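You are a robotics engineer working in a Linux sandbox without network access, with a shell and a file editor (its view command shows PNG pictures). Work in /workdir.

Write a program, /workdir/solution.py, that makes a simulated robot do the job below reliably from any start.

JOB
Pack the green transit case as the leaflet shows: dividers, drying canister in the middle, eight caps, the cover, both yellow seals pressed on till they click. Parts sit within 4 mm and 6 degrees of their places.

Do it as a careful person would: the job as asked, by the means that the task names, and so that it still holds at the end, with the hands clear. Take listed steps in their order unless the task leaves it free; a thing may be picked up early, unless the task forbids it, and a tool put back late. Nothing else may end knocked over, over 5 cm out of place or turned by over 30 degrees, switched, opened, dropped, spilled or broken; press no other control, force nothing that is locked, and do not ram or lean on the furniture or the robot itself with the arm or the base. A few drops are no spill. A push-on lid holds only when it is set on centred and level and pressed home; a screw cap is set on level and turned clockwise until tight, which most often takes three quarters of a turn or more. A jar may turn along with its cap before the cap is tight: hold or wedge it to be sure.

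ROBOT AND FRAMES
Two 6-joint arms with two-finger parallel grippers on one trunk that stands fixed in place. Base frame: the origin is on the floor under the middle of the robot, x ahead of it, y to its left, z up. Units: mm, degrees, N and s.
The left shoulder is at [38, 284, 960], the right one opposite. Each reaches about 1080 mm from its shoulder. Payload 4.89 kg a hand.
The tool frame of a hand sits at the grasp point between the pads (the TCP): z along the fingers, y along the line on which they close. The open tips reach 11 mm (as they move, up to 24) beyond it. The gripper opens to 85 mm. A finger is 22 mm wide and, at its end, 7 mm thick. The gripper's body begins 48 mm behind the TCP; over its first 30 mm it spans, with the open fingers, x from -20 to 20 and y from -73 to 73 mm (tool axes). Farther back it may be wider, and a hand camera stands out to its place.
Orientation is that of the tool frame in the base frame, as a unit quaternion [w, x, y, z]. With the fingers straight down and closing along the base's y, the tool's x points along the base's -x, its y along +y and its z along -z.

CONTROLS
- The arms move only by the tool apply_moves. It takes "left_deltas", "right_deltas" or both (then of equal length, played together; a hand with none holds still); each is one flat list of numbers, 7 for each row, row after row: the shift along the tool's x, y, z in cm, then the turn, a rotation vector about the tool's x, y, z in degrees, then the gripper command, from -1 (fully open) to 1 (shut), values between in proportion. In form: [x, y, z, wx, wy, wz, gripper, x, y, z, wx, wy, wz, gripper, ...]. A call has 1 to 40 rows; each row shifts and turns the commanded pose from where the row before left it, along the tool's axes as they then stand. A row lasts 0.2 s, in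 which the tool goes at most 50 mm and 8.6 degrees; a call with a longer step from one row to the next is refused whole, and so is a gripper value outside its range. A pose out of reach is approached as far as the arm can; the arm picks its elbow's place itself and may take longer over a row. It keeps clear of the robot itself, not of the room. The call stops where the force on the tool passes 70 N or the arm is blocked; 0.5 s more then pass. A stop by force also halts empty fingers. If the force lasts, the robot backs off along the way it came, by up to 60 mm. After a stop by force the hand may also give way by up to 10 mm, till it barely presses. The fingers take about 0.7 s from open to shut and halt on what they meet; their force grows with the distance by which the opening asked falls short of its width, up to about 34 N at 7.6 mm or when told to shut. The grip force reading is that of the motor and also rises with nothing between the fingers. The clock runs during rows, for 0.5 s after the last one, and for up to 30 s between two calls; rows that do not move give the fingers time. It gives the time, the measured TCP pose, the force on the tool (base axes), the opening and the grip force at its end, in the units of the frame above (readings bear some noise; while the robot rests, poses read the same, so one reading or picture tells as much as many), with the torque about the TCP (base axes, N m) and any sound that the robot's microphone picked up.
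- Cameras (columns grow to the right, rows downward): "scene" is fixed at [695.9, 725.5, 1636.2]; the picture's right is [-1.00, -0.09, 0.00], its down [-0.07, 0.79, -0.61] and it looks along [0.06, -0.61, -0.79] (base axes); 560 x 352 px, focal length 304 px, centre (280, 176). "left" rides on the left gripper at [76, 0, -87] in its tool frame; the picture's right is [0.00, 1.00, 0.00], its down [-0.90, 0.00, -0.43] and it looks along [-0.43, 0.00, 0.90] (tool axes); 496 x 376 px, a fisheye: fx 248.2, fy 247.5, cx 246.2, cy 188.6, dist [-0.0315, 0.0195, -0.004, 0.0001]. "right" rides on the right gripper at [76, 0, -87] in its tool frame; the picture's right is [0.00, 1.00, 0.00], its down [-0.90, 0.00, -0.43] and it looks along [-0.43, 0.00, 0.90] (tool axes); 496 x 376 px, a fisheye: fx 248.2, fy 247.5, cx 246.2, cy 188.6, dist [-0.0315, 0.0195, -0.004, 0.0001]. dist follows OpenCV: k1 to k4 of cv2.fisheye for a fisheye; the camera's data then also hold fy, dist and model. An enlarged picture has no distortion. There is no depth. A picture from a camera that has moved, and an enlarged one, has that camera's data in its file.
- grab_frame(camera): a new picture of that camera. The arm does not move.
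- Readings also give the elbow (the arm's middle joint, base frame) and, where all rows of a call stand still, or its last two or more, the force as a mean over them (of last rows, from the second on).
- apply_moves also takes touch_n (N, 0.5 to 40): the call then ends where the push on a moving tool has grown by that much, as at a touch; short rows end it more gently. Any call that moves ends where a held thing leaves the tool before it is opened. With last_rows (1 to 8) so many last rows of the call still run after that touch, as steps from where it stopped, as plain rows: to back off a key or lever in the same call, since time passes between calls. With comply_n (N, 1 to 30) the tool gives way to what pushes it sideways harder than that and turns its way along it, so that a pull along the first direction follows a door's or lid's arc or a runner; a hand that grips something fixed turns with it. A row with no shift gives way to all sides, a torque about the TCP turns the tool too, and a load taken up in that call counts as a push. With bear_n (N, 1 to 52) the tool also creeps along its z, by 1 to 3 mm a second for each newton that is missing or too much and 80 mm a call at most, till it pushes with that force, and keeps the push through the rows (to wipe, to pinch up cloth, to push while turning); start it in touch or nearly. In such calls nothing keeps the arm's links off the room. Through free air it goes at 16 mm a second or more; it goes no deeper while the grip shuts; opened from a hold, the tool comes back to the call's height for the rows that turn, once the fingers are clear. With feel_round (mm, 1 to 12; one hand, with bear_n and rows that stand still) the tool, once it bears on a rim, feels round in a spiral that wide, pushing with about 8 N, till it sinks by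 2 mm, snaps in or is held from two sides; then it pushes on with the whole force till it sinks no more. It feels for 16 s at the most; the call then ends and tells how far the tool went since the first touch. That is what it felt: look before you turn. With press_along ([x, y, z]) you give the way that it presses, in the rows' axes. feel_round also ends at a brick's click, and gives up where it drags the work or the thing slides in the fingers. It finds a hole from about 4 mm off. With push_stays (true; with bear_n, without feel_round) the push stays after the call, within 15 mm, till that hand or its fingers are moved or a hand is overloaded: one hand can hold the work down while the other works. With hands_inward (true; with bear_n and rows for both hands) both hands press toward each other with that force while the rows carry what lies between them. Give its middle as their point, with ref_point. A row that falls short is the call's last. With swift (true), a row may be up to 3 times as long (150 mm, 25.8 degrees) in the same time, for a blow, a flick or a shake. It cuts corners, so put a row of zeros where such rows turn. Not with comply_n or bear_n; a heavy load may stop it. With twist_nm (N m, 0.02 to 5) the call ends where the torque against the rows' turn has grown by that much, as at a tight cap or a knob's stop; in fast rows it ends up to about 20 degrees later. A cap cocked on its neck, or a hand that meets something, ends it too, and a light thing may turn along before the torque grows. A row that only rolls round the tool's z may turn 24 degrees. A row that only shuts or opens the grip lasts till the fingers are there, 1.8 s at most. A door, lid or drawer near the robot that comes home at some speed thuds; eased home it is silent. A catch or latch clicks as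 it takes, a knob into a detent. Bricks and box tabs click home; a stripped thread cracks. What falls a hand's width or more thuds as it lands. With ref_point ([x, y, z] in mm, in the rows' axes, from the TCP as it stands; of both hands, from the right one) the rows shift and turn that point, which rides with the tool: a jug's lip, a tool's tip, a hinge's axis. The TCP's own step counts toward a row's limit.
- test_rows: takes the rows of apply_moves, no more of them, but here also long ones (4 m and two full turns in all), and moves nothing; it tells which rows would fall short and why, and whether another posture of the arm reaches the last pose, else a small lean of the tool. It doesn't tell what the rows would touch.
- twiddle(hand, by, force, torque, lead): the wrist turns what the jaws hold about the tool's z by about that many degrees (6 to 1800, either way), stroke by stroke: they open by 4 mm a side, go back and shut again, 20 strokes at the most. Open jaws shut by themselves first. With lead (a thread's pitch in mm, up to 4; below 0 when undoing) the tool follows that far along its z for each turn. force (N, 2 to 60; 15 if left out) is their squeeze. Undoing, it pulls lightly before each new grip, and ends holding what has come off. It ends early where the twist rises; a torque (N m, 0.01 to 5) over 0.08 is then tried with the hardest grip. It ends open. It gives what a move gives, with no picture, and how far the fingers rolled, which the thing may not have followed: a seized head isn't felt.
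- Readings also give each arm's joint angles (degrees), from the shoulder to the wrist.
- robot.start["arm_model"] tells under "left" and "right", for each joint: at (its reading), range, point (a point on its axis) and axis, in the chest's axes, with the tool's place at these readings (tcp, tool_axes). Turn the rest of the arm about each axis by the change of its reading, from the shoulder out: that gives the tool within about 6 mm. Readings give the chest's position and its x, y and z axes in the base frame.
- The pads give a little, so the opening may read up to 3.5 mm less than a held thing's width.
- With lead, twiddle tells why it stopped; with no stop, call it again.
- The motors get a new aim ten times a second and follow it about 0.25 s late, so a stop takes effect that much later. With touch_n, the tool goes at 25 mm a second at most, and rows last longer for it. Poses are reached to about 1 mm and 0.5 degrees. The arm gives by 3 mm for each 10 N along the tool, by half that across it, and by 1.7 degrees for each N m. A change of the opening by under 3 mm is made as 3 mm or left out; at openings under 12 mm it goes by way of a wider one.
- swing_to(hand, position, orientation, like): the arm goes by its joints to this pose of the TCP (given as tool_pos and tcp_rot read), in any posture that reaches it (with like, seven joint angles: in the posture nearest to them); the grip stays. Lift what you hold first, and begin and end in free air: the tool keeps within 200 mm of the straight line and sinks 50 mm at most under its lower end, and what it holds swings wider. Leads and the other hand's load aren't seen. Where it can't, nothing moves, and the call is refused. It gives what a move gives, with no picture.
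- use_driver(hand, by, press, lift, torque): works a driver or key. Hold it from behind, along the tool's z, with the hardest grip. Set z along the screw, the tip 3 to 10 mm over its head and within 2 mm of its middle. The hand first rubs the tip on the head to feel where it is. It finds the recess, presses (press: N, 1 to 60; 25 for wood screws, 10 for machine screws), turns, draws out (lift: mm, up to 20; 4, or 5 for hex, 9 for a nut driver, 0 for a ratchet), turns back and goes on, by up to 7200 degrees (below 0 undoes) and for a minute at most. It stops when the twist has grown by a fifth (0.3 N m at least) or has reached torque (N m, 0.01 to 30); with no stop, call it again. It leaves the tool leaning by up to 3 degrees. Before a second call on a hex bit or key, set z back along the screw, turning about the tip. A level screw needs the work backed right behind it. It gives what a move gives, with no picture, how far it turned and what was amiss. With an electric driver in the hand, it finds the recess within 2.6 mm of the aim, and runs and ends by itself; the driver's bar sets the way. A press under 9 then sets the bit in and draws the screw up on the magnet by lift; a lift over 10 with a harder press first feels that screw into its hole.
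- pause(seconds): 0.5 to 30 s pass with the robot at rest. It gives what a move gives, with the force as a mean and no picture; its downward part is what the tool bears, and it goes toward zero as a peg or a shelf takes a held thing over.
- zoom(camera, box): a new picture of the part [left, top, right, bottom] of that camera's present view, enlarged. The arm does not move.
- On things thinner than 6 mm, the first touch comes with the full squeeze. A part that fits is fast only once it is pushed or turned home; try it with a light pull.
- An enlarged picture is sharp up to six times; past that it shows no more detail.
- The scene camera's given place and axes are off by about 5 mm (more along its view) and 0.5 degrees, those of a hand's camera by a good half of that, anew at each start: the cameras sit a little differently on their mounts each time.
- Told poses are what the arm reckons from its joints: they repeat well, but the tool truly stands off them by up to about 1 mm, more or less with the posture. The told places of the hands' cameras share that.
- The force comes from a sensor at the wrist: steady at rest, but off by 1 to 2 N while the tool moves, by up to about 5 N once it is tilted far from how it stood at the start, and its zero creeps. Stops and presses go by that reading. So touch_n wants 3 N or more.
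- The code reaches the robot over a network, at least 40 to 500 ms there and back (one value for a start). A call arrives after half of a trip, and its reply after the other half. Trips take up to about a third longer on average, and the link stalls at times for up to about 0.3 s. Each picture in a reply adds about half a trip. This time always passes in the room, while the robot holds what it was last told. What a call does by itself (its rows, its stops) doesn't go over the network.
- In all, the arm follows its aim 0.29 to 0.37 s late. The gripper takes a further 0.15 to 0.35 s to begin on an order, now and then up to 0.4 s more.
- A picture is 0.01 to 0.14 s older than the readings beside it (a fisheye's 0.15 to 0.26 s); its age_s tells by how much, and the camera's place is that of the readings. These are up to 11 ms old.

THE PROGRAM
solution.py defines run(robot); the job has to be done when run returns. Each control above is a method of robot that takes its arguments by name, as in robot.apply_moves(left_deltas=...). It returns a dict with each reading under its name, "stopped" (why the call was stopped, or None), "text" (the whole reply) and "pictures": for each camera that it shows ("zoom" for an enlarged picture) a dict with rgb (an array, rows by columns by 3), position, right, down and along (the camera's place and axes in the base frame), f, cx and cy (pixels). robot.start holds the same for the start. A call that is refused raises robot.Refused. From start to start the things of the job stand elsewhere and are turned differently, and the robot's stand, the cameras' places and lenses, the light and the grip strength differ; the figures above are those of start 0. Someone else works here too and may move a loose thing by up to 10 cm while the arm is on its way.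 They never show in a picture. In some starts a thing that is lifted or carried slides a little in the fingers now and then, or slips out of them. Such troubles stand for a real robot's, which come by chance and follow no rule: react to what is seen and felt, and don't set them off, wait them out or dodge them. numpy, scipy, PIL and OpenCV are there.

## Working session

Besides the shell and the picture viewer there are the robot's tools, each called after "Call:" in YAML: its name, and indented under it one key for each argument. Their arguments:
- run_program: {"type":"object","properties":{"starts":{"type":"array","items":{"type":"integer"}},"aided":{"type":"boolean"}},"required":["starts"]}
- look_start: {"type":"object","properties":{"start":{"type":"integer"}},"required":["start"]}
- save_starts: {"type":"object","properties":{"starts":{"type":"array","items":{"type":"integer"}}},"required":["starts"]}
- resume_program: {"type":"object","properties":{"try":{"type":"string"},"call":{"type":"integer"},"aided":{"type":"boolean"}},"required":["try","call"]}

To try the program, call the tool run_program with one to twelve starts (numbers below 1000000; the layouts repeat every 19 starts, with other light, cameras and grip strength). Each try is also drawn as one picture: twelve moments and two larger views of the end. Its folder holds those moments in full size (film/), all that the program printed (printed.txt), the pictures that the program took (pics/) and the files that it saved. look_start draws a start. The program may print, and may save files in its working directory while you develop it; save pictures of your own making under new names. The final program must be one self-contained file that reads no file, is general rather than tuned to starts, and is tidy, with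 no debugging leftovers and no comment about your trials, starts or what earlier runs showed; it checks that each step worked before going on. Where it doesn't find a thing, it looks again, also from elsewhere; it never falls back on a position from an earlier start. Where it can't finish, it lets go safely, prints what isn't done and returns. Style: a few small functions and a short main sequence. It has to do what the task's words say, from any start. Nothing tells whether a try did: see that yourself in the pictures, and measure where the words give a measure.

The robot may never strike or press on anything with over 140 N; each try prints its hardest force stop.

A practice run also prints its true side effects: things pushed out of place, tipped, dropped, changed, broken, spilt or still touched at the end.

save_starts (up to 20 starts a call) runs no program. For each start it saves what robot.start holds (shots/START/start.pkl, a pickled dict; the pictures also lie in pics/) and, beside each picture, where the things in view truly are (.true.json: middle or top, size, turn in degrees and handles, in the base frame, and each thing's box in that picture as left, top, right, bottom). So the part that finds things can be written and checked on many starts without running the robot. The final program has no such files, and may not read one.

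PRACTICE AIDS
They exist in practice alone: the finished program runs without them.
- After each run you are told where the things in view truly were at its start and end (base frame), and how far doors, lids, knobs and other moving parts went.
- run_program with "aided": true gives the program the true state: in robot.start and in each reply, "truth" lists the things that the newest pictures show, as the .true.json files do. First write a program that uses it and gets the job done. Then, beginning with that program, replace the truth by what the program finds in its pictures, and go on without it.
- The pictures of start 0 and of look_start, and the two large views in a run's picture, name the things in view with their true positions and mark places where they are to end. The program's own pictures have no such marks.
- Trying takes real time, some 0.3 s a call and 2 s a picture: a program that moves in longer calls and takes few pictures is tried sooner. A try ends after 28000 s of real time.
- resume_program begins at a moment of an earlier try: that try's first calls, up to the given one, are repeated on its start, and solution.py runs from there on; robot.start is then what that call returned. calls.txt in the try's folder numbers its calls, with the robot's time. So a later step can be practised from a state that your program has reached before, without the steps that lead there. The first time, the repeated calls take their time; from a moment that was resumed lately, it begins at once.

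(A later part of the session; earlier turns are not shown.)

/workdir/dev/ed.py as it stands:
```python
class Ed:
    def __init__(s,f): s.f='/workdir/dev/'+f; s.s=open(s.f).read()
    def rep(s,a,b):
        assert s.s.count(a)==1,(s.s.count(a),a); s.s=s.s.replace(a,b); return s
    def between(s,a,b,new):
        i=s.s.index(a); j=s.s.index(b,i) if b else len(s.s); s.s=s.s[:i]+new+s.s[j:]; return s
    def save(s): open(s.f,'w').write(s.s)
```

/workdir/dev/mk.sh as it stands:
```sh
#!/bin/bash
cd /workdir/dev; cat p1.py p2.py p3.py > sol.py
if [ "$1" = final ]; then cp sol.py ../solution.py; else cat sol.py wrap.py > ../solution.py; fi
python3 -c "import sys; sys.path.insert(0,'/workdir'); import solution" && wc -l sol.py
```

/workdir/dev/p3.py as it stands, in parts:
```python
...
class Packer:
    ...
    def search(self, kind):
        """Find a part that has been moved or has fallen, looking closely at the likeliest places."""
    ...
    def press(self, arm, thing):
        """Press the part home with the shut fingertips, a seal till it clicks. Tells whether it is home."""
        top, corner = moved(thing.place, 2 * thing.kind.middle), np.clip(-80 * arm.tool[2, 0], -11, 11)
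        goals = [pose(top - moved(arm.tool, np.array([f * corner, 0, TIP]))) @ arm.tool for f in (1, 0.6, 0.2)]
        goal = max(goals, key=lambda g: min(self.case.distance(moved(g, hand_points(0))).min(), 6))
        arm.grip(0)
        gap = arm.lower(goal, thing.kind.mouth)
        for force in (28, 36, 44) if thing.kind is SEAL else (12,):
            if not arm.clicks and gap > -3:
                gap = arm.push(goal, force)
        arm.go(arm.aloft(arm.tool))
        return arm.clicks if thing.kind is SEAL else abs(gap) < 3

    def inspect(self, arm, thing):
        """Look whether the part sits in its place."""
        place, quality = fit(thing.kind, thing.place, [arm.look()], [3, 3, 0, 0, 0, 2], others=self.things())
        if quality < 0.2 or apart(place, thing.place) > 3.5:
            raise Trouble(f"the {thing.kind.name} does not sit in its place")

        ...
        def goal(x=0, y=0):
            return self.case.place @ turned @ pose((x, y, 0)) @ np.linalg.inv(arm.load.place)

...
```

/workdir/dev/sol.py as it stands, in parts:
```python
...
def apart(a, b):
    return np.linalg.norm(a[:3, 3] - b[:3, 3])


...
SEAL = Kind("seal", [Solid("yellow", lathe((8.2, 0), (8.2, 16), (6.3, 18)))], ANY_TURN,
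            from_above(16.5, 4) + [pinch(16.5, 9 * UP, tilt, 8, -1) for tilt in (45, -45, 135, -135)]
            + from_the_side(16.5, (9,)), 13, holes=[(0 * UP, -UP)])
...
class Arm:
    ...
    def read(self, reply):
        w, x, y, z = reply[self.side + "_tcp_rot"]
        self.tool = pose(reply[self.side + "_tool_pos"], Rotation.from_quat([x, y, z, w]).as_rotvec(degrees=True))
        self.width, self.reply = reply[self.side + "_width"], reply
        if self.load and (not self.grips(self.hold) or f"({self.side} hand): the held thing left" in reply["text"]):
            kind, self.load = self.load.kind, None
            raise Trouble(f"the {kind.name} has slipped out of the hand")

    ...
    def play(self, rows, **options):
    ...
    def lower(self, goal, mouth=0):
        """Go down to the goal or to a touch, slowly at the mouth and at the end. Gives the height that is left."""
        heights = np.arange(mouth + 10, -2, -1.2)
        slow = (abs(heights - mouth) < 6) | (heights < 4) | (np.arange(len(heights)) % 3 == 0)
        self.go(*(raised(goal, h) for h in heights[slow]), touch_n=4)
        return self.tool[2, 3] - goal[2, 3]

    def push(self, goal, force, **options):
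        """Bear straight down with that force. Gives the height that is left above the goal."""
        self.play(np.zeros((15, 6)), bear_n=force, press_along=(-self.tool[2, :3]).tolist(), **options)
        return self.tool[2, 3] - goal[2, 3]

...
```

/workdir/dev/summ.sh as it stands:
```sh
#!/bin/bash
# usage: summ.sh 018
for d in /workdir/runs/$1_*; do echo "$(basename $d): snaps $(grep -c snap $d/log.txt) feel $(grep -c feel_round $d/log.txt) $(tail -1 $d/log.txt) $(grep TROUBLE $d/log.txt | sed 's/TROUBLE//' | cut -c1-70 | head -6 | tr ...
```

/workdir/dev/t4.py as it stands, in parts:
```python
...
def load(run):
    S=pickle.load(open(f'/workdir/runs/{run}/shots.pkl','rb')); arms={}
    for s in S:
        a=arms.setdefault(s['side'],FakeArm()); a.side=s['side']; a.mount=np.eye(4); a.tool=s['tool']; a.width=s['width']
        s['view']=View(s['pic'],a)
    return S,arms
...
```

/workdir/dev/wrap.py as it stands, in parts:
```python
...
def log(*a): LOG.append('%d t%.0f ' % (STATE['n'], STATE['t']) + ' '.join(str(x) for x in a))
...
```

```bash
cd /workdir/dev && ./summ.sh 025; n=$(grep -n "PLAN seal" ../runs/025_start117/log.txt | head -1 | cut -d: -f1); tail -n +$n ../runs/025_start117/log.txt | grep -v "fit#.*case" | cut -c1-260 | head -90
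```

```text
025_start112: snaps 2 feel 1 364 t796 cpu 83 
025_start113: snaps 2 feel 2 365 t823 cpu 94 
025_start114: snaps 2 feel 1 370 t832 cpu 86 
025_start115: snaps 2 feel 0 395 t905 cpu 124 202 t463  the cap has slipped out of the hand;
025_start116: snaps 2 feel 1 365 t823 cpu 103 
025_start117: snaps 1 feel 2 649 t1630 cpu 232 242 t575  the cap has slipped out of the hand;371 t894  the seal is not home;430 t1054  the seal is not where it was;460 t1133  no seal is to be seen;489 t1207  no seal is to be seen;518 t1283  no seal is to be seen;
025_start118: snaps 1 feel 1 488 t1207 cpu 231 322 t725  the seal has slipped out of the hand;388 t924  no seal is to be seen;404 t962  no seal is to be seen;418 t1000  no seal is to be seen;432 t1042  no seal is to be seen;446 t1083  no seal is to be seen;
025_start119: snaps 2 feel 1 365 t932 cpu 91 
025_start120: snaps 2 feel 1 398 t1001 cpu 105 342 t840  the seal is not where it was;
025_start121: snaps 2 feel 2 429 t994 cpu 151 282 t608  the cap has slipped out of the hand;334 t741  the cover has slipped out of the hand;
025_start122: snaps 2 feel 1 392 t869 cpu 116 298 t631  the cover is not where it was;
025_start123: snaps 2 feel 0 364 t877 cpu 86 
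345 t828 PLAN seal [ 918.6 -435.4  740.     0.     0.     0.1] right tilt 8 w 16.5 roll 5 105 to [738.1  12.7 798. ] cost 2.4
348 t838   fit#305 seal [139] q0.87 d [ 0.1 -0.4  0.   0.   0.   0. ] yaw-14.9 err [0.6 0.2 0. ] yaw 7.0 tilt 0
349 t844     r {'touch_n': 6} [ 913.3 -434.4  797.9] F [-1.  -0.4  0.4] M [0.09, -0.12, 0.05] w 30.0  
350 t844   fit#306 seal [140] q0.91 d [ 0.2 -0.4  0.   0.   0.  -0.1] yaw-15.0 err [ 0.7 -0.2  0. ] yaw 7.0 tilt 0
351 t847     r {'touch_n': 6} [ 916.9 -436.2  768.9] F [-1.1 -0.6  0.6] M [0.1, -0.14, 0.06] w 30.0  
352 t847   fit#307 seal [141] q0.91 d [-0.4  0.   0.   0.   0.  -0.1] yaw-15.2 err [ 0.3 -0.   0. ] yaw 7.0 tilt 0
353 t849   grip 0 w 16.8 F [-1.3 -0.6  0.8]
358 t859   fit#310 seal [142, 143] q0.83 d [-1.5 -0.2  1.3 -0.   2.1  0. ] yaw-79.1 err [-0.4  1.3  1. ] yaw -57.0 tilt 0
358 t859   fit#311 seal [142, 143] q0.88 d [-1.5 -0.2  1.7 -0.   0.  -0. ] yaw-79.2 err [-0.5  1.6  1.4] yaw -57.0 tilt 0
361 t862   fit#315 seal [144, 145] q0.62 d [-1.1 -0.1  1.6 -0.   1.2  0. ] yaw-78.7 err [-0.1  2.2  2.8] yaw -57.0 tilt 1
361 t862   fit#316 seal [144, 145] q0.62 d [-1.  -0.1  1.6  0.   0.  -0. ] yaw-78.7 err [-0.1  2.2  2.8] yaw -57.0 tilt 1
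362 t866     r {'touch_n': 4} [738.5  11.7 839.9] F [-1.6 -0.6  0.9] M [0.12, -0.19, 0.06] w 16.8 stopped in row 9 (right hand): the force on the tool changed by as muc 
362 t866   LOWER gap 16.1
363 t870     r {'bear_n': 12, 'feel_round': 4} [738.   13.6 828.6] F [-1.4 -0.3  2.2] M [0.12, -0.17, 0.06] w 16.8 stopped in row 15 (right hand): it sank and bears again, or is held fr 
363 t870   PUSH gap 4.8
364 t872   grip 29.5 w 29.1 F [-1.3 -0.7  0.4]
366 t875   grip 0 w 0.0 F [-0.9 -0.5  0.1]
367 t881     r {'touch_n': 4} [738.1  15.  842.2] F [-1.2 -0.6  1. ] M [0.13, -0.17, 0.06] w 0.0 stopped in row 19 (right hand): the force on the tool changed by as mu 
367 t881   LOWER gap 2.1
368 t885     r {'bear_n': 28} [738.2  16.1 840.3] F [-7.3 -2.  27.7] M [0.14, 0.09, 0.04] w 0.0  
368 t885   PUSH gap 0.2
369 t889     r {'bear_n': 36} [738.2  16.2 840.2] F [-8.1 -4.6 35.8] M [0.16, 0.09, 0.05] w 0.0  
369 t889   PUSH gap 0.1
370 t892     r {'bear_n': 44} [738.5  16.  840.1] F [-10.1  -6.   43.2] M [0.13, 0.14, 0.05] w 0.0  
370 t892   PUSH gap 0.0
371 t894 TROUBLE the seal is not home
387 t933 SEARCH seal truth [([1179.0, -657.0, 748.0], -79.0, 89), ([738.0, 12.0, 807.0], -58.0, 0)]
402 t982 SEARCH found [737.4  12.6 798.1   1.4   1.6  -6.2]err [-0.4  0.4  0.1] yaw -58.0 tilt 0
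402 t982  stock seal [ 760.4 -501.   740.     0.     0.     0. ] err [-418.6  156.     1. ] yaw -79.0 tilt 89
402 t982  stock seal [737.4  12.6 798.1   1.4   1.6  -6.2] err [-0.4  0.4  0.1] yaw -58.0 tilt 0
402 t982 PLAN seal [737.4  12.6 798.1   1.4   1.6  -6.2] left tilt 15 w 16.5 roll 63 61 to [738.5  13.2 798. ] cost 3.4
404 t990   fit#336 seal [159] q0.78 d [-0.2  0.  -0.   0.   0.  -0.2] yaw-81.4 err [-0.4  0.6  0.1] yaw -58.0 tilt 0
405 t994     l {'touch_n': 6} [736.8  22.1 855.6] F [-1.   0.4  0.5] M [-0.07, -0.14, 0.03] w 30.0  
406 t994   fit#337 seal [160] q0.80 d [ 0.3  0.4  0.   0.   0.  -0.3] yaw-81.7 err [0.1 0.3 0.1] yaw -58.0 tilt 0
407 t996     l {'touch_n': 6} [738.2  15.1 828.4] F [-0.9 -0.5 -0.2] M [0.04, -0.13, 0.03] w 30.0  
408 t996   fit#338 seal [161] q0.74 d [-0.2 -0.1 -0.   0.   0.  -0.1] yaw-81.7 err [-0.   0.5  0.1] yaw -58.0 tilt 0
409 t998   grip 0 w 16.8 F [-1.5 -0.7 -0.2]
414 t1007   fit#341 seal [162, 163] q0.76 d [ 0.8  0.1 -0.3  0.1  1.1 -0. ] yaw-78.9 err [-0.1 -0.6 -0.7] yaw -54.0 tilt 2
414 t1007   fit#342 seal [162, 163] q0.76 d [ 1.   0.1 -0.4  0.   0.  -0. ] yaw-78.9 err [-0.1 -0.7 -0.8] yaw -54.0 tilt 2
417 t1010   fit#346 seal [164, 165] q0.82 d [-1.8  0.2  1.3  0.   1.3 -0. ] yaw-78.9 err [-0.6  0.8  0.4] yaw -54.0 tilt 2
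417 t1010   fit#347 seal [164, 165] q0.82 d [-1.6  0.1  1.3 -0.   0.   0. ] yaw-78.9 err [-0.6  0.8  0.3] yaw -54.0 tilt 2
418 t1015     l {'touch_n': 4} [737.5  15.6 838.7] F [-1.1 -0.5  0. ] M [0.05, -0.17, 0.04] w 16.8 stopped in row 11 (left hand): the force on the tool changed by as muc 
418 t1015   LOWER gap 11.3
419 t1021     l {'bear_n': 12, 'feel_round': 4} [736.5  15.9 829.8] F [-0.6 -0.7  0.7] M [0.05, -0.17, 0.03] w 16.8 stopped in row 15 (left hand): it sank and bears again, or is held fro 
419 t1021   PUSH gap 2.4
420 t1023   grip 29.5 w 29.1 F [-1.  -0.6 -0.1]
422 t1026   grip 0 w 0.0 F [-1.3 -0.3 -1. ]
423 t1032     l {'touch_n': 4} [737.3  16.4 842.9] F [-1.  -0.2  1.4] M [0.03, -0.16, 0.04] w 0.0 stopped in row 18 (left hand): the force on the tool changed by as muc 
423 t1032   LOWER gap 3.2
424 t1036     l {'bear_n': 28} [738.3  17.3 841.1] F [-5.4  3.6 28.5] M [0.2, 0.1, -0.01] w 0.0  
424 t1036   PUSH gap 1.4
425 t1040     l {'bear_n': 36} [738.5  17.3 841. ] F [-6.3  4.5 35.4] M [0.24, 0.14, -0.03] w 0.0  ['heard: snap']
425 t1040   PUSH gap 1.3
427 t1041   fit#349 seal [166] q0.74 d [-0.4  0.3  0.   0.   0.  -0.2] yaw100.7 err [ 0.1 -0.4  0. ] yaw -57.0 tilt 0
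427 t1041 INSPECT seal q 0.74 off 0.5 [-0.2 -0.4] err [ 0.1 -0.4  0. ] yaw -57.0 tilt 0
427 t1041 PLAN seal [ 760.4 -501.   740.     0.     0.     0. ] right tilt -8 w 16.5 roll -2 85 to [ 773.6 -169.6  798. ] cost 2.3
430 t1054   fit#350 seal [167] q0.00 d [-0.  0.  0.  0.  0. -0.] yaw-15.0 err [-418.6  156.     1. ] yaw -79.0 tilt 89
430 t1054 TROUBLE the seal is not where it was
445 t1088 SEARCH seal truth [([1179.0, -657.0, 748.0], -79.0, 89), ([738.0, 13.0, 807.0], -57.0, 0)]
460 t1133 SEARCH failed
460 t1133 TROUBLE no seal is to be seen
474 t1162 SEARCH seal truth [([1179.0, -657.0, 748.0], -79.0, 89), ([738.0, 13.0, 807.0], -57.0, 0)]
489 t1207 SEARCH failed
489 t1207 TROUBLE no seal is to be seen
503 t1236 SEARCH seal truth [([1179.0, -657.0, 748.0], -79.0, 89), ([738.0, 13.0, 807.0], -57.0, 0)]
518 t1283 SEARCH failed
518 t1283 TROUBLE no seal is to be seen
532 t1314 SEARCH seal truth [([1179.0, -657.0, 748.0], -79.0, 89), ([738.0, 13.0, 807.0], -57.0, 0)]
547 t1361 SEARCH failed
547 t1361 TROUBLE no seal is to be seen
561 t1390 SEARCH seal truth [([1179.0, -657.0, 748.0], -79.0, 89), ([738.0, 13.0, 807.0], -57.0, 0)]
591 t1477 SEARCH failed
591 t1477 TROUBLE no seal is to be seen
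605 t1506 SEARCH seal truth [([1179.0, -657.0, 748.0], -79.0, 89), ([738.0, 13.0, 807.0], -57.0, 0)]
620 t1552 SEARCH failed
620 t1552 TROUBLE no seal is to be seen
634 t1583 SEARCH seal truth [([1179.0, -657.0, 748.0], -79.0, 89), ([738.0, 13.0, 807.0], -57.0, 0)]
649 t1630 SEARCH failed
649 t1630 TROUBLE no seal is to be seen
649 t1630 cpu 232
```

```bash
cd /workdir/dev && n=$(grep -n "TROUBLE" ../runs/025_start118/log.txt | head -1 | cut -d: -f1); tail -n +$((n-12)) ../runs/025_start118/log.txt | cut -c1-300 | head -22
```

```text
310 t700   LOWER gap 1.2
311 t701   grip 29.0 w 28.4 F [2.  3.6 0. ]
313 t703   fit#273 cover [125] q0.96 d [-0.2  0.1  0.   0.   0.   0.2] yaw92.2 err [-0.6 -1.2 -0.6] yaw 92.0 tilt 0
313 t703 INSPECT cover q 0.96 off 0.3 [-0.1 -0.2] err [-0.6 -1.2 -0.6] yaw 92.0 tilt 0
313 t703 PLAN seal [747.1 -46.4 740.    0.    0.    0. ] left tilt -15 w 16.5 roll 138 -104 to [888.2  45.  798. ] cost 6.7
316 t713   fit#274 seal [126] q0.85 d [ 1. -0.  0.  0.  0. -0.] yaw-165.0 err [-0.9 -0.6  0. ] yaw 115.0 tilt 0
317 t718     l {'touch_n': 6} [735.4 -49.3 797.3] F [-1.2  0.3  1.4] M [-0.03, -0.11, -0.05] w 28.4  
318 t718   fit#275 seal [127] q0.73 d [-0.1  0.   0.   0.   0.   0. ] yaw-165.0 err [-0.7 -0.7  0. ] yaw 115.0 tilt 0
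319 t721     l {'touch_n': 6} [742.5 -47.6 769.5] F [-1.1  0.7  1.3] M [-0.11, -0.1, -0.06] w 28.4  
320 t721   fit#276 seal [128] q0.68 d [ 0.1  0.2  0.   0.   0.  -0. ] yaw-165.0 err [-0.8 -0.9  0. ] yaw 115.0 tilt 0
321 t723   grip 0 w 16.8 F [-1.1  0.5  1.5]
322 t725     l {} [760.1 -36.1 896.2] F [-0.4  0.5  0.6] M [-0.06, -0.04, -0.05] w 0.0 stopped in row 7 (left hand): the held thing left the tool; the comman ['heard: thud, thud', 'stopped in row 7 (left hand): the held thing left the tool; the commanded pose is now the measured one']
322 t725 TROUBLE the seal has slipped out of the hand
323 t731     l {} [ 500.2  480.3 1049.6] F [0.4 0.3 0.4] M [0.0, 0.08, -0.04] w 0.0  ['heard: thud']
337 t760 SEARCH seal truth [([881.0, -435.0, 749.0], 84.0, 0)]
352 t813 SEARCH failed
352 t813  stock seal [ 881.8 -435.   740.     0.     0.     0.1] err [ 0.8 -0.   0. ] yaw 84.0 tilt 0
352 t813 PLAN seal [ 881.8 -435.   740.     0.     0.     0.1] right tilt 45 w 16.5 roll -10 69 to [888.6  45.5 798. ] cost 29.0
352 t813 PLAN seal [ 881.8 -435.   740.     0.     0.     0.1] right tilt 0 w 16.5 roll 4 -7 to [705.   0. 740.] cost 0.1
352 t813 PLAN seal [705.   0. 740.   0.   0.   0.] left tilt -8 w 16.5 roll -22 -106 to [888.6  45.5 798. ] cost 6.3
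352 t813 PLAN seal [ 881.8 -435.   740.     0.     0.     0.1] right tilt -45 w 16.5 roll 59 22 to [714.    0.  748.2] cost 18.5
352 t813 PLAN seal [714.    0.  748.2   0.  -90.    0. ] left tilt -45 w 16.5 roll -22 -98 to [888.6  45.5 798. ] cost 47.9
```

```bash
cd /workdir/dev && python3 - <<'EOF'
import pickle,numpy as np
V=pickle.load(open('/workdir/runs/025_start117/data.pkl','rb'))['views']
last=None
for i,v in enumerate(V[:160]):
    s=[(t['centre'],t['tilt']) for t in v['truth'] if t['name']=='yellow seal']
    if s!=last: print(i,v['n'],v['side'],v['tool'][:3,3].round(),s)
    last=s
EOF
grep -n "heard\|TROUBLE" ../runs/025_start117/log.txt | cut -c1-250 | head; awk '$1>=228 && $1<=300' ../runs/025_start117/log.txt | grep -v "fit#.*case" | grep -v "stock" | cut -c1-220 | head -40
```

```text
0 4 right [ 774.  -55. 1104.] [([760.0, -502.0, 749.0], 0)]
79 198 right [ 932. -169.  856.] [([760.0, -502.0, 749.0], 0), ([918.0, -436.0, 749.0], 0)]
81 205 right [708. -87. 954.] [([760.0, -502.0, 749.0], 0)]
94 236 right [ 761. -426.  889.] [([760.0, -502.0, 749.0], 0), ([918.0, -436.0, 749.0], 0)]
97 245 right [ 802.  -61. 1102.] [([1179.0, -657.0, 748.0], 89)]
137 341 right [ 599. -170.  928.] [([1179.0, -657.0, 748.0], 89), ([918.0, -436.0, 749.0], 0)]
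142 357 right [737.  14. 893.] [([1179.0, -657.0, 748.0], 89), ([738.0, 13.0, 873.0], 0)]
144 360 right [738.  13. 849.] [([1179.0, -657.0, 748.0], 89), ([738.0, 12.0, 829.0], 1)]
146 375 right [ 799.  -60. 1105.] [([1179.0, -657.0, 748.0], 89), ([738.0, 12.0, 807.0], 0)]
241:242 t575 TROUBLE the cap has slipped out of the hand
379:371 t894 TROUBLE the seal is not home
411:425 t1040     l {'bear_n': 36} [738.5  17.3 841. ] F [-6.3  4.5 35.4] M [0.24, 0.14, -0.03] w 0.0  ['heard: snap']
417:430 t1054 TROUBLE the seal is not where it was
420:460 t1133 TROUBLE no seal is to be seen
423:489 t1207 TROUBLE no seal is to be seen
426:518 t1283 TROUBLE no seal is to be seen
429:547 t1361 TROUBLE no seal is to be seen
432:591 t1477 TROUBLE no seal is to be seen
435:620 t1552 TROUBLE no seal is to be seen
229 t543   fit#216 cap [91, 92] q0.66 d [ 1.9 -0.4  0.  -0.3 -2.6 -0. ] yaw11.2 err [ 0.2 -0.7  0.7] yaw 161.0 tilt 0
229 t543   fit#217 cap [91, 92] q0.62 d [-0.  -0.2 -0.4  0.   0.   0. ] yaw11.2 err [-0.  -0.7  0.3] yaw 161.0 tilt 0
230 t551     r {'touch_n': 4} [800.5 -69.1 833.8] F [-0.7 -0.1  1.1] M [0.01, -0.07, 0.01] w 14.8  
230 t551   LOWER gap 0.5
231 t552   grip 27.5 w 27.2 F [ 0.1 -0.4  0.7]
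233 t555   fit#219 cap [93] q0.46 d [ 0.5 -0.2  0.   0.   0.  -0. ] yaw101.1 err [ 0.3 -0.4 -0.2] yaw 160.0 tilt 0
233 t555 INSPECT cap q 0.46 off 0.6 [0.1 0.6] err [ 0.3 -0.4 -0.2] yaw 160.0 tilt 0
233 t555 PLAN cap [ 759.5 -425.6  740.     0.     0.     0.5] right tilt 0 w 14.5 roll 3 2 to [ 720.5 -131.4  746. ] cost 0.6
236 t565   fit#220 cap [94] q0.60 d [-0.5 -1.3  0.   0.   0.  -0. ] yaw-14.5 err [-0.4  0.3 -0.2] yaw -128.0 tilt 0
237 t568     r {'touch_n': 6} [ 758.5 -427.3  855.2] F [-0.4 -0.4  0.2] M [0.08, -0.07, 0.02] w 27.2  
238 t568   fit#221 cap [95] q0.63 d [ 0.  -0.1  0.   0.   0.  -0.1] yaw-14.6 err [-0.4  0.2 -0.2] yaw -128.0 tilt 0
239 t571     r {'touch_n': 6} [ 758.7 -426.2  827.7] F [-0.2  0.  -0.1] M [0.0, -0.03, 0.03] w 27.2  
240 t571   fit#222 cap [96] q0.55 d [-0. -0.  0.  0.  0.  0.] yaw-14.6 err [-0.4  0.2 -0.2] yaw -128.0 tilt 0
241 t573   grip 0 w 14.8 F [-0.2 -0.1  0.4]
242 t575     r {} [ 754.3 -391.8  952.7] F [-0.3 -0.5 -0.2] M [0.08, -0.05, 0.02] w 0.0 stopped in row 4 (right hand): the held thing left the tool; the comma ['stopped in row 4 (right hand): the held thing left the tool
242 t575 TROUBLE the cap has slipped out of the hand
257 t608 SEARCH cap truth [([704.0, -42.0, 785.0], 155.0, 0), ([747.0, -34.0, 785.0], -178.0, 0), ([727.0, -492.0, 758.0], -21.0, 90), ([643.0, -431.0, 779.0], 49.0, 0), ([792.0, -24.0, 785.0], 140.0, 0), ([867.0, -429.0
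266 t654   fit#239 cap [103, 104, 105, 106] q0.95 d [ 7.8  3.4 -0.2  3.  -7.6 -0.2] yaw-26.8 err [0.1 0.5 0.3] yaw -21.0 tilt 90
266 t654   fit#240 cap [103, 104, 105, 106] q0.95 d [-1.  -0.1 -0.2  0.2  0.3  1.4] yaw-24.4 err [0.1 0.5 0.3] yaw -21.0 tilt 90
266 t654   fit#241 cap [103, 104, 105, 106] q0.95 d [-1.1  0.2 -0.1  1.4  1.6  1.7] yaw-27.9 err [0.1 0.5 0.3] yaw -21.0 tilt 90
266 t654   fit#242 cap [103, 104, 105, 106] q0.95 d [-1.3 -0.3  0.4 -0.5  1.7 -0.4] yaw-23.1 err [0.1 0.5 0.3] yaw -21.0 tilt 90
266 t654   fit#243 cap [103, 104, 105, 106] q0.95 d [-1.8 -2.4  0.7 -0.5  2.   0.8] yaw-24.7 err [0.1 0.5 0.3] yaw -21.0 tilt 90
266 t654   fit#244 cap [103, 104, 105, 106] q0.17 d [-0.1 -2.6 -0.5  2.4 -3.6  0.4] yaw0.4 err [-2.2 -3.3 -0.2] yaw -21.0 tilt 90
266 t654   fit#245 cap [103, 104, 105, 106] q0.07 d [ 0.3  1.5 -3.   4.1  2.9 -1.1] yaw-158.2 err [-2.9 -0.5 -1.7] yaw -21.0 tilt 90
266 t654   fit#246 cap [103, 104, 105, 106] q0.43 d [  0.  -24.6   7.5 -38.3  -0.   -0.2] yaw-56.5 err [-0.1 -0.1  0.4] yaw -21.0 tilt 90
266 t654   fit#247 cap [103, 104, 105, 106] q0.44 d [ 0.8 -6.1 -0.2 -8.9 -1.  -1.2] yaw11.8 err [-0.   0.2  0.3] yaw -21.0 tilt 90
266 t654   fit#248 cap [103, 104, 105, 106] q0.45 d [ 2.1 13.1  2.2 19.6 -3.5  1.3] yaw111.1 err [0.2 0.8 0.3] yaw -21.0 tilt 90
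266 t654   fit#249 cap [103, 104, 105, 106] q0.05 d [-2.9  1.3 -0.8 -0.1 -2.5  1.1] yaw143.4 err [-0.4 -0.6  5.1] yaw -21.0 tilt 90
266 t654   fit#250 cap [103, 104, 105, 106] q0.11 d [-2.6 -1.7 -4.  -9.5 -0.2  0.1] yaw171.9 err [ 1.8 -5.4  3.2] yaw -21.0 tilt 90
266 t654 SEARCH found [ 740.6 -455.2  759.2   96.5  -78.5  -26.8]err [0.1 0.5 0.3] yaw -21.0 tilt 90
266 t654 PLAN cap [ 867.4 -428.2  740.     0.     0.    -0.3] right tilt 0 w 14.5 roll 20 2 to [ 720.4 -131.1  746. ] cost 0.3
268 t660   fit#251 cap [107] q0.66 d [ 0.4 -0.7  0.   0.   0.  -0. ] yaw-30.3 err [ 0.3  0.  -0.2] yaw -83.0 tilt 0
269 t664     r {'touch_n': 6} [ 867.2 -429.1  855.9] F [-0.1 -0.5  0.2] M [0.08, -0.01, 0.03] w 27.2  
270 t664   fit#252 cap [108] q0.60 d [-0.2 -0.1  0.   0.   0.  -0.1] yaw-30.3 err [ 0.1  0.1 -0.2] yaw -83.0 tilt 0
271 t667     r {'touch_n': 6} [ 867.6 -429.1  827.7] F [0.2 0.3 0.2] M [-0.03, 0.04, 0.03] w 27.2  
272 t667   fit#253 cap [109] q0.58 d [ 0.  -0.1  0.   0.   0.  -0.1] yaw-30.5 err [ 0.1 -0.  -0.2] yaw -83.0 tilt 0
273 t669   grip 0 w 14.8 F [-0.2  0.   0.5]
278 t678   fit#256 cap [110, 111] q0.67 d [ 0.1  0.7 -0.7  0.3  0.1 -0. ] yaw10.9 err [-0.2  0.1 -0.7] yaw -42.0 tilt 0
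278 t678   fit#257 cap [110, 111] q0.66 d [ 0.2  0.4 -0.7 -0.   0.   0. ] yaw10.9 err [-0.1  0.1 -0.7] yaw -42.0 tilt 0
281 t681   fit#261 cap [112, 113] q0.66 d [-0.  -0.1  0.4  0.1 -0.1  0. ] yaw10.9 err [-0.6  0.4 -0.2] yaw -42.0 tilt 0
```

View /workdir/runs/025_start117/film.png

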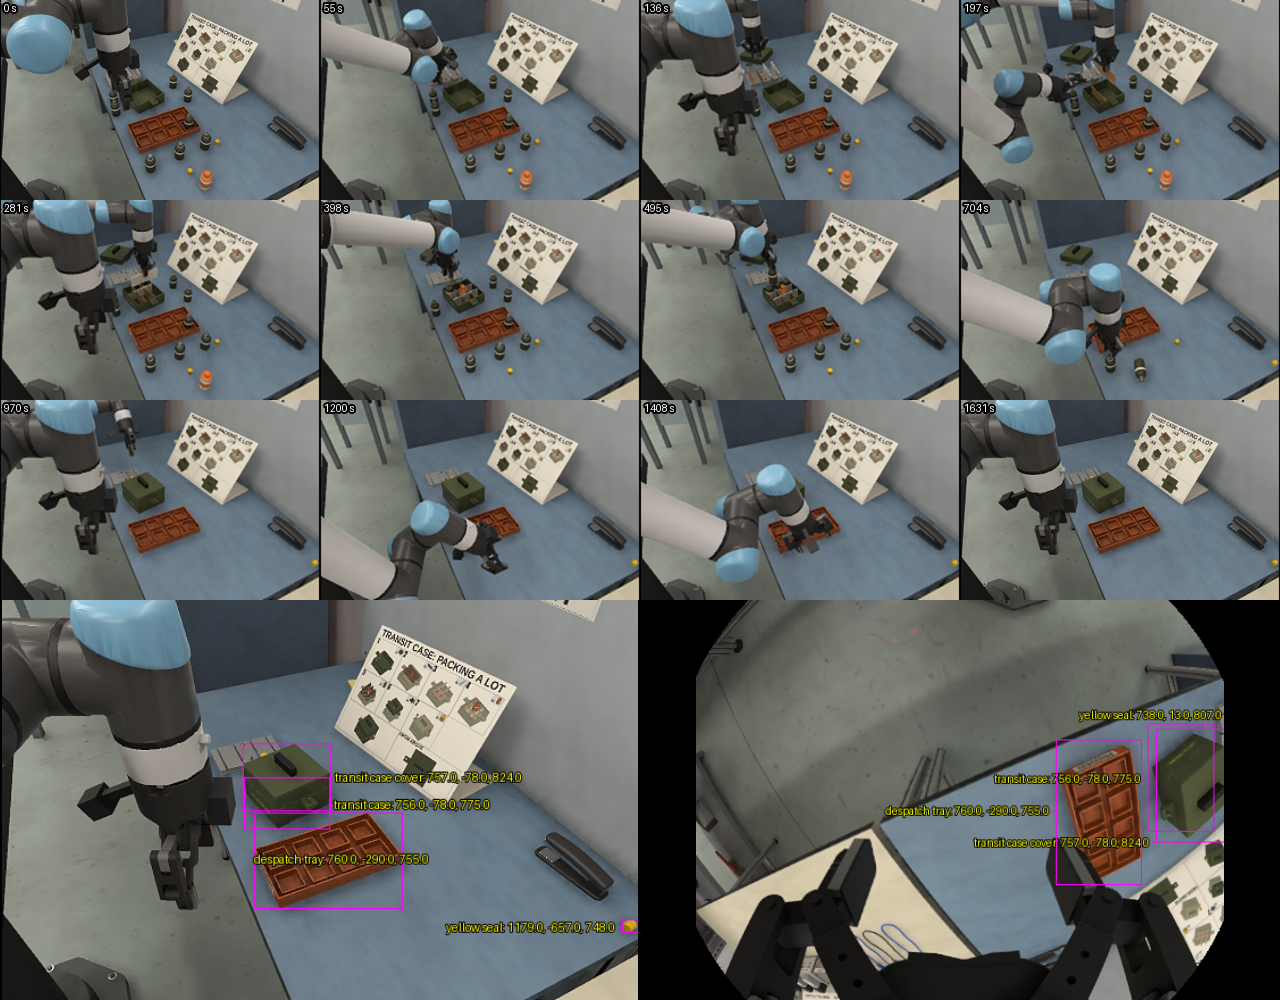

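```bash
cd /workdir/dev && python3 - <<'EOF'
import glob,re
for d in sorted(glob.glob('/workdir/runs/01[8]_*/log.txt')+glob.glob('/workdir/runs/02[35]_*/log.txt')):
    L=open(d).read().split('\n'); out=[]; tilt=None; cur=None
    for l in L:
        m=re.search(r'PLAN seal .* (\w+) tilt (\S+) w .* to \[.* 798',l)
        if m: tilt=m[1][0]+m[2]
        if 'grip 29.5' in l or 'grip 0 w 16' in l: cur=None
        m=re.search(r"'bear_n': (28|36|44)} \[.*?\] F \[(.*?)\]",l)
        if m:
            if m[1]=='28': out.append([tilt])
            out[-1].append('%s%s'%(' '.join(m[2].split()[:2]),'*' if 'snap' in l else ''))
        elif 'snap' in l: out.append([tilt,'early snap'])
    print(d.split('/')[-2],out)
EOF
grep -h INSPECT ../runs/025_*/log.txt | awk '{k=$4; for(i=1;i<=NF;i++){if($i=="q")q=$(i+1); if($i=="off")o=$(i+1)}; n[k]++; if(!(k in mq)||q<mq[k])mq[k]=q; if(o>mo[k])mo[k]=o} END{for(k in n)print k,n[k],"minq",mq[k],"maxoff",mo[k]}'; python3 t43.py 025 | grep -v "^025"
```

```text
018_start35 [['r-15', '-2.6 -0.7*'], ['r-8', '-4.8 -3.2*']]
018_start36 [['r8', '-4.3 0.4*'], ['r8', '-5.7 -2.4*']]
018_start37 [['r8', '-0.8 0.4*'], ['r-8', '-4.1 -2.6*']]
018_start38 [['r8', '-3.2 1.7*'], ['r8', '-7.2 -1.6', '-9.9 -2.2', '-12. -2.7'], ['r15', '-2.2 1.2*']]
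018_start39 [['l-8', '-7.3 2.7*'], ['r8', '-4.8 1.3*']]
018_start40 []
018_start41 [['r8', '-4. -2.4*'], ['r-8', '-4.5 -1.5*']]
018_start42 []
018_start43 [['l8', '-3.5 -0.6*'], ['r-8', '-3.9 -1.*']]
018_start44 [['r8', '-2.3 -0.1*'], ['r8', '-2.2 0.2*']]
018_start52 [['r8', '-4.2 -0.5*'], ['r0', '-3.9 0.5*']]
018_start53 [['l8', '-2.2 -1.1*'], ['r15', '-3.1 -0.5*']]
023_start100 [['l8', '-5.5 6.2*'], ['r-8', '-3.9 -0.8*']]
023_start101 [['r8', '-3.4 0.5*'], ['r8', '-6.1 -2.2*']]
023_start102 [['l8', '-6.9 5.5*'], ['r8', '-5.9 -2.8*']]
023_start103 [['l8', '-4.8 3.4', '-6.2 3.7*'], ['r-8', '-5.8 -2.4*']]
023_start104 [['r0', '-2.1 -2.1*'], ['r8', '-4.7 -1.7', '-3.7 -0.7*']]
023_start105 [['r0', '-2.7 -3.4*'], ['r8', '-4.6 -2.4', '-7.3 -2.2', '-9. -3.*']]
023_start106 [['r-8', '-4. -1.*'], ['r8', '-4.3 -0.6', '-6.3 -0.2', '-6.4 1.7*']]
023_start107 [['r8', '-4. -0.3*'], ['r-8', '-5.1 -4.7*']]
023_start108 [['r15', '-4.3 -2.9', '-5.5 -3.2*'], ['r8', '-6.2 -3.2*']]
023_start109 [['r8', '-5.7 1.5*'], ['r0', '-6.4 2.3*']]
023_start110 [['l8', '-5.2 2.6*'], ['r15', '-5.3 -3.1', '-8.3 -3.4*']]
023_start111 [['r-15', '-1.5 -1.2*'], ['r8', '-4.9 -4.4*']]
025_start112 [['r8', '-5.6 -1.5*'], ['r8', '-5.7 -2.4*']]
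025_start113 [['r8', '-0.9 -0.7*'], ['r-8', '-6.2 -4.9*']]
025_start114 [['r8', '-1.6 -0.3*'], ['r8', '-5.2 -4.7*']]
025_start115 [['l-8', '-4.6 3.2*'], ['r8', '-6.1 -2.*']]
025_start116 [['l-15', '-3.8 4.2*'], ['r8', '-8.9 -2.4', '-7.7 -3.1*']]
025_start117 [['r8', '-7.3 -2.', '-8.1 -4.6', '-10.1 -6.'], ['l15', '-5.4 3.6', '-6.3 4.5*']]
025_start118 [['l-8', '-4.1 3.1*']]
025_start119 [['l8', '-5. 3.4*'], ['r-8', '-5.2 -2.5', '-8. -2.4*']]
025_start120 [['r8', '-3.4 -0.8*'], ['r8', '-6. -1.7*']]
025_start121 [['l8', '-4.6 2.5*'], ['r8', '-4.1 -3.3*']]
025_start122 [['l8', '-6.5 5.6*'], ['r-8', '-5.6 -2.9*']]
025_start123 [['r0', '-4.1 -1.2*'], ['r8', '-6.3 -2.', '-7.7 -2.8*']]
cap 96 minq 0.29 maxoff 3.0
canister 12 minq 0.52 maxoff 1.7
brown 24 minq 0.92 maxoff 2.1
white 24 minq 0.95 maxoff 1.9
seal 22 minq 0.57 maxoff 1.4
cover 12 minq 0.74 maxoff 1.8
   168 173 right along [-0.  0. -1.] held [ 1.8 -0.1] tilt 1 first [ 2.8 -0.1] last [ 2.8 -0.1]
   300 305 right along [ 0.3  0.1 -0.9] held [ 0.2 -0.9] tilt 1 first [2.2 1.1] last [2.2 1.1]
   208 213 right along [ 0.4  0.2 -0.9] held [0.9 0.6] tilt 0 first [1.9 1.6] last [1.9 1.6]
   148 153 right along [ 0.  0. -1.] held [1.2 0.3] tilt 0 first [1.2 2.3] last [1.2 2.3]
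108 held mean [0.7 0.2] sd [0.7 0.7] first [0.7 0.2] [0.7 0.8] last [0.6 0.2] [0.8 0.7] moved [-0.  -0.1] [1.  0.9]
tool axes [ 0.1 -0.1] [0.9 0.9]
[2.8 2.6 2.5 2.4 2.3 2.3 2.1 2.1 2.  2.  2.  2.  1.9 1.9 1.9 1.7 1.7 1.5 1.4 1.4 1.4 1.4 1.4 1.4 1.4 1.4 1.4 1.4 1.4 1.4]
```

```bash
cd /workdir/dev && cat > ../solution.py <<'EOF'
import numpy as np
from scipy.spatial.transform import Rotation
def run(robot):
    side='right'
    r=robot.start; p=np.array(r[side+'_tool_pos']); F0=np.array([-1.2,-0.6,0])
    w,x,y,z=r[side+'_tcp_rot']; R=Rotation.from_quat([x,y,z,w]).as_matrix()
    def tell(tag,r):
        g=robot.grab_frame(camera='right')
        t=min([t for t in g['truth'] if 'seal' in t['name']],key=lambda t:np.linalg.norm(np.array(t['centre'])-p))
        print(tag,t['centre'],t['tilt'],r[side+'_tool_pos'],r[side+'_contact_force'],'SNAP' if 'snap' in r['text'] else '')
        return r
    def push(f,shift=(0,0,0),**k):
        row=[*(np.array(shift)@R/100),0,0,0,1]
        return robot.apply_moves(right_deltas=row*10+[0,0,0,0,0,0,1]*5,bear_n=f,press_along=(-R[2]).tolist(),**k)
    tell('start',r)
    r=tell('28',push(28))
    for i in range(4):
        if 'snap' in r['text']: break
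        F=(np.array(r[side+'_contact_force'])-F0)*[1,1,0]
        r=tell('null %s'%(0.15*F).round(1),push(28,0.15*F))
EOF
```

```text
(no output)
```

Call:
resume_program:
  try: "025_start117"
  call: 367
  aided: true

```text
start 117: the program ran to its end; ended at 894 s after 7 calls; force stops 0; side effects: tc seal1 is still touched; picture: runs/026_start117/film.png
truly, at the start (base frame, mm): transit case middle [756.0, -79.0, 775.0], turned -79.0 degrees; brown divider middle [658.0, 125.0, 767.0], turned -90.0 degrees; brown divider middle [703.0, 125.0, 767.0], turned -90.0 degrees; white divider middle [748.0, 125.0, 767.0], turned -90.0 degrees; white divider middle [792.0, 125.0, 767.0], turned -90.0 degrees; white-banded cap middle [626.0, -38.0, 779.0], turned 129.0 degrees; white-banded cap middle [612.0, -117.0, 779.0], turned 171.0 degrees; white-banded cap middle [759.0, -427.0, 779.0], turned -128.0 degrees; white-banded cap middle [643.0, -431.0, 779.0], turned 49.0 degrees; white-banded cap middle [928.0, -47.0, 779.0], turned 131.0 degrees; white-banded cap middle [867.0, -429.0, 779.0], turned -83.0 degrees; white-banded cap middle [942.0, -167.0, 779.0], turned 55.0 degrees; white-banded cap middle [855.0, -322.0, 785.0], turned -90.0 degrees; drying canister middle [780.0, -562.0, 778.0], turned -36.0 degrees; transit case cover middle [756.0, 349.0, 770.0], turned 44.0 degrees; yellow seal middle [760.0, -502.0, 749.0], turned -57.0 degrees
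truly, at the end (base frame, mm): transit case middle [756.0, -78.0, 775.0], turned -79.0 degrees; brown divider middle [777.0, -74.0, 769.0], turned -79.0 degrees; brown divider middle [733.0, -83.0, 769.0], turned -79.0 degrees; white divider middle [751.0, -56.0, 769.0], turned 11.0 degrees; white divider middle [759.0, -101.0, 769.0], turned 11.0 degrees; white-banded cap middle [704.0, -42.0, 785.0], turned 155.0 degrees; white-banded cap middle [747.0, -34.0, 785.0], turned -178.0 degrees; white-banded cap middle [811.0, -114.0, 785.0], turned 57.0 degrees; white-banded cap middle [764.0, -122.0, 785.0], turned 45.0 degrees; white-banded cap middle [793.0, -24.0, 785.0], turned 140.0 degrees; white-banded cap middle [721.0, -131.0, 785.0], turned -41.0 degrees; white-banded cap middle [800.0, -69.0, 785.0], turned 160.0 degrees; drying canister middle [757.0, -78.0, 784.0], turned 37.0 degrees; transit case cover middle [756.0, -78.0, 824.0], turned -79.0 degrees; yellow seal middle [1179.0, -657.0, 748.0], turned -79.0 degrees; yellow seal middle [738.0, 13.0, 807.0], turned -57.0 degrees
start [1179.0, -657.0, 748.0] 89 [738.0, 14.7, 842.1] [-1.2, -0.6, 1.0] 
28 [1179.0, -657.0, 748.0] 89 [738.0, 15.9, 840.3] [-6.2, -3.2, 28.3] 
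null [-0.8 -0.4  0. ] [1179.0, -657.0, 748.0] 89 [738.1, 16.0, 840.2] [-6.4, -3.2, 28.3] 
null [-0.8 -0.4  0. ] [1179.0, -657.0, 748.0] 89 [737.6, 15.7, 840.2] [-3.8, -2.2, 27.5] SNAP
```

```bash
cd /workdir/dev && python3 - <<'EOF'
from ed import Ed
Ed('p2.py').rep('''    def push(self, goal, force, **options):
        """Bear straight down with that force. Gives the height that is left above the goal."""
        self.play(np.zeros((15, 6)), bear_n=force, press_along=(-self.tool[2, :3]).tolist(), **options)
''','''    def push(self, goal, force, drag=(0, 0, 0), **options):
        """Bear straight down, easing off a sideways drag. Gives the height that is left above the goal."""
        rows = np.zeros((15, 6))
        rows[:5, :3] = np.multiply(drag, [0.005, 0.005, 0]) @ self.tool[:3, :3]
        self.play(rows, bear_n=force, press_along=(-self.tool[2, :3]).tolist(), **options)
''').rep('''        self.width, self.reply = reply[self.side + "_width"], reply
''','''        self.width, self.force = reply[self.side + "_width"], np.array(reply[self.side + "_contact_force"])
        self.reply = reply
''').save()
Ed('p3.py').rep('''        gap = arm.lower(goal, thing.kind.mouth)
        for force in (28, 36, 44) if thing.kind is SEAL else (12,):
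            if not arm.clicks and gap > -3:
                gap = arm.push(goal, force)
''','''        gap, at_touch = arm.lower(goal, thing.kind.mouth), arm.force
        for force in (28, 28, 32, 36, 40, 44) if thing.kind is SEAL else (12,):
            if not arm.clicks and gap > -3:
                gap = arm.push(goal, force, arm.force - at_touch)
''').rep("if quality < 0.2 or apart(place, thing.place) > 3.5:","if quality < 0.15 or apart(place, thing.place) > 3.5:").save()
EOF
cat mkseal.sh; cat mkdrop.sh; awk 'length>120' sol.py | wc -l
```

```text
#!/bin/bash
cd /workdir/dev; ./mkdrop.sh "seal=2" "" 8 10
cat >> ../solution.py <<'P'
def _run(robot):
    p = Packer(robot); p.take_stock(0); p.packed = LEAFLET[:13]
    for kind, seat in LEAFLET[13:]:
        if not p.pack(kind, seat): break
    p.leave(); print(len(p.packed))
P
#!/bin/bash
# usage: mkdrop.sh "cap=3,seal=2" "LEAFLET = LEAFLET[4:]" tilt shift
cd /workdir/dev; ./mk.sh; python3 - "$@" <<'P'
import sys
open('/workdir/solution.py','a').write(open('/workdir/dev/drop.py').read()%tuple(sys.argv[1:5]))
P
python3 -c "import sys; sys.path.insert(0,'/workdir'); import solution"
15
```

```bash
cd /workdir/dev && ./mk.sh && for f in p1.py p2.py p3.py; do awk -v f=$f 'length>120{print f":"NR": "$0}' $f; done; python3 -m pyflakes sol.py 2>&1 | head
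```

```text
1139 sol.py
p1.py:181:     shape = box((-65.5, 65.5), (-1.5, 1.5), (plain, slotted + 2.5 * inward)), box((-63.5, 63.5), (-1.5, 1.5), (slotted,))
p1.py:205:                 ANY_TURN, from_above(17.5, 60) + from_the_side(36, (30, 12, 46), ALL_ROUND) + from_the_side(17.5, (73,)), 48)
p1.py:206: CAP = Kind("cap", [Solid("green", lathe((17.3, 0), (18, 0.7), (18, 35))), Solid("white", lathe((18.3, 35), (18.3, 42.5))),
p1.py:209:            ANY_TURN, from_above(14.5, 63.5) + from_the_side(36, (28, 12, 42), ALL_ROUND) + from_the_side(14.5, (74,)), 48)
p1.py:254:            "green": [(0.1, -0.42, 0.7), (0.08, -0.55, 0.33), (0.07, -0.3, 0.3), (0.12, -0.35, 0.52), (0.02, -0.2, 0.24)],
p1.py:434:         if len(best) < most and all(np.linalg.norm(moved(place, kind.middle) - moved(p, kind.middle)) > 20 for p in best):
p1.py:470:         shifts, turns = (random.normal(size=(2, len(places), 30, 3)) * np.linspace(0, spread, 30)[:, None]).reshape(2, -1, 3)
p1.py:479:     """The likeliest places of a part that may lie in any way, where its colour has turned up since the earlier pictures."""
p1.py:492:     places = (pose(random.choice(spots, count), Rotation.from_euler("xyz", angles, degrees=True).as_rotvec(degrees=True))
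p1.py:520:             total += facing ** 2 * sample(view.clear, pixels).min() * (np.linalg.norm(hole - np.mean(sides, axis=0)) - 0.6)
p2.py:213:     return min(((awkwardness(arm, p @ hold.tool, hold.width + GAP, near, views), p) for p in places), key=lambda c: c[0])
p2.py:228:             best = min(best, Plan(cost + more + crossing + twist + hold.cost, arm, hold, source, goal), key=lambda p: p.cost)
p3.py:14:         return [Thing(kind, self.case.place @ seat) for kind, seat in self.packed if self.case.kind is CASE or kind is SEAL]
p3.py:50:         cases = best_fits(kind, last + standing(kind, self.views, [] if covered else find(COVER, self.views, []), 4), self.views)
p3.py:117:             merit = np.where(free & (room > 5), 5 * np.minimum(room, 60) - np.hypot(spots[:, 0] - 700, spots[:, 1]), -np.inf)
python3.13: No module named pyflakes
```

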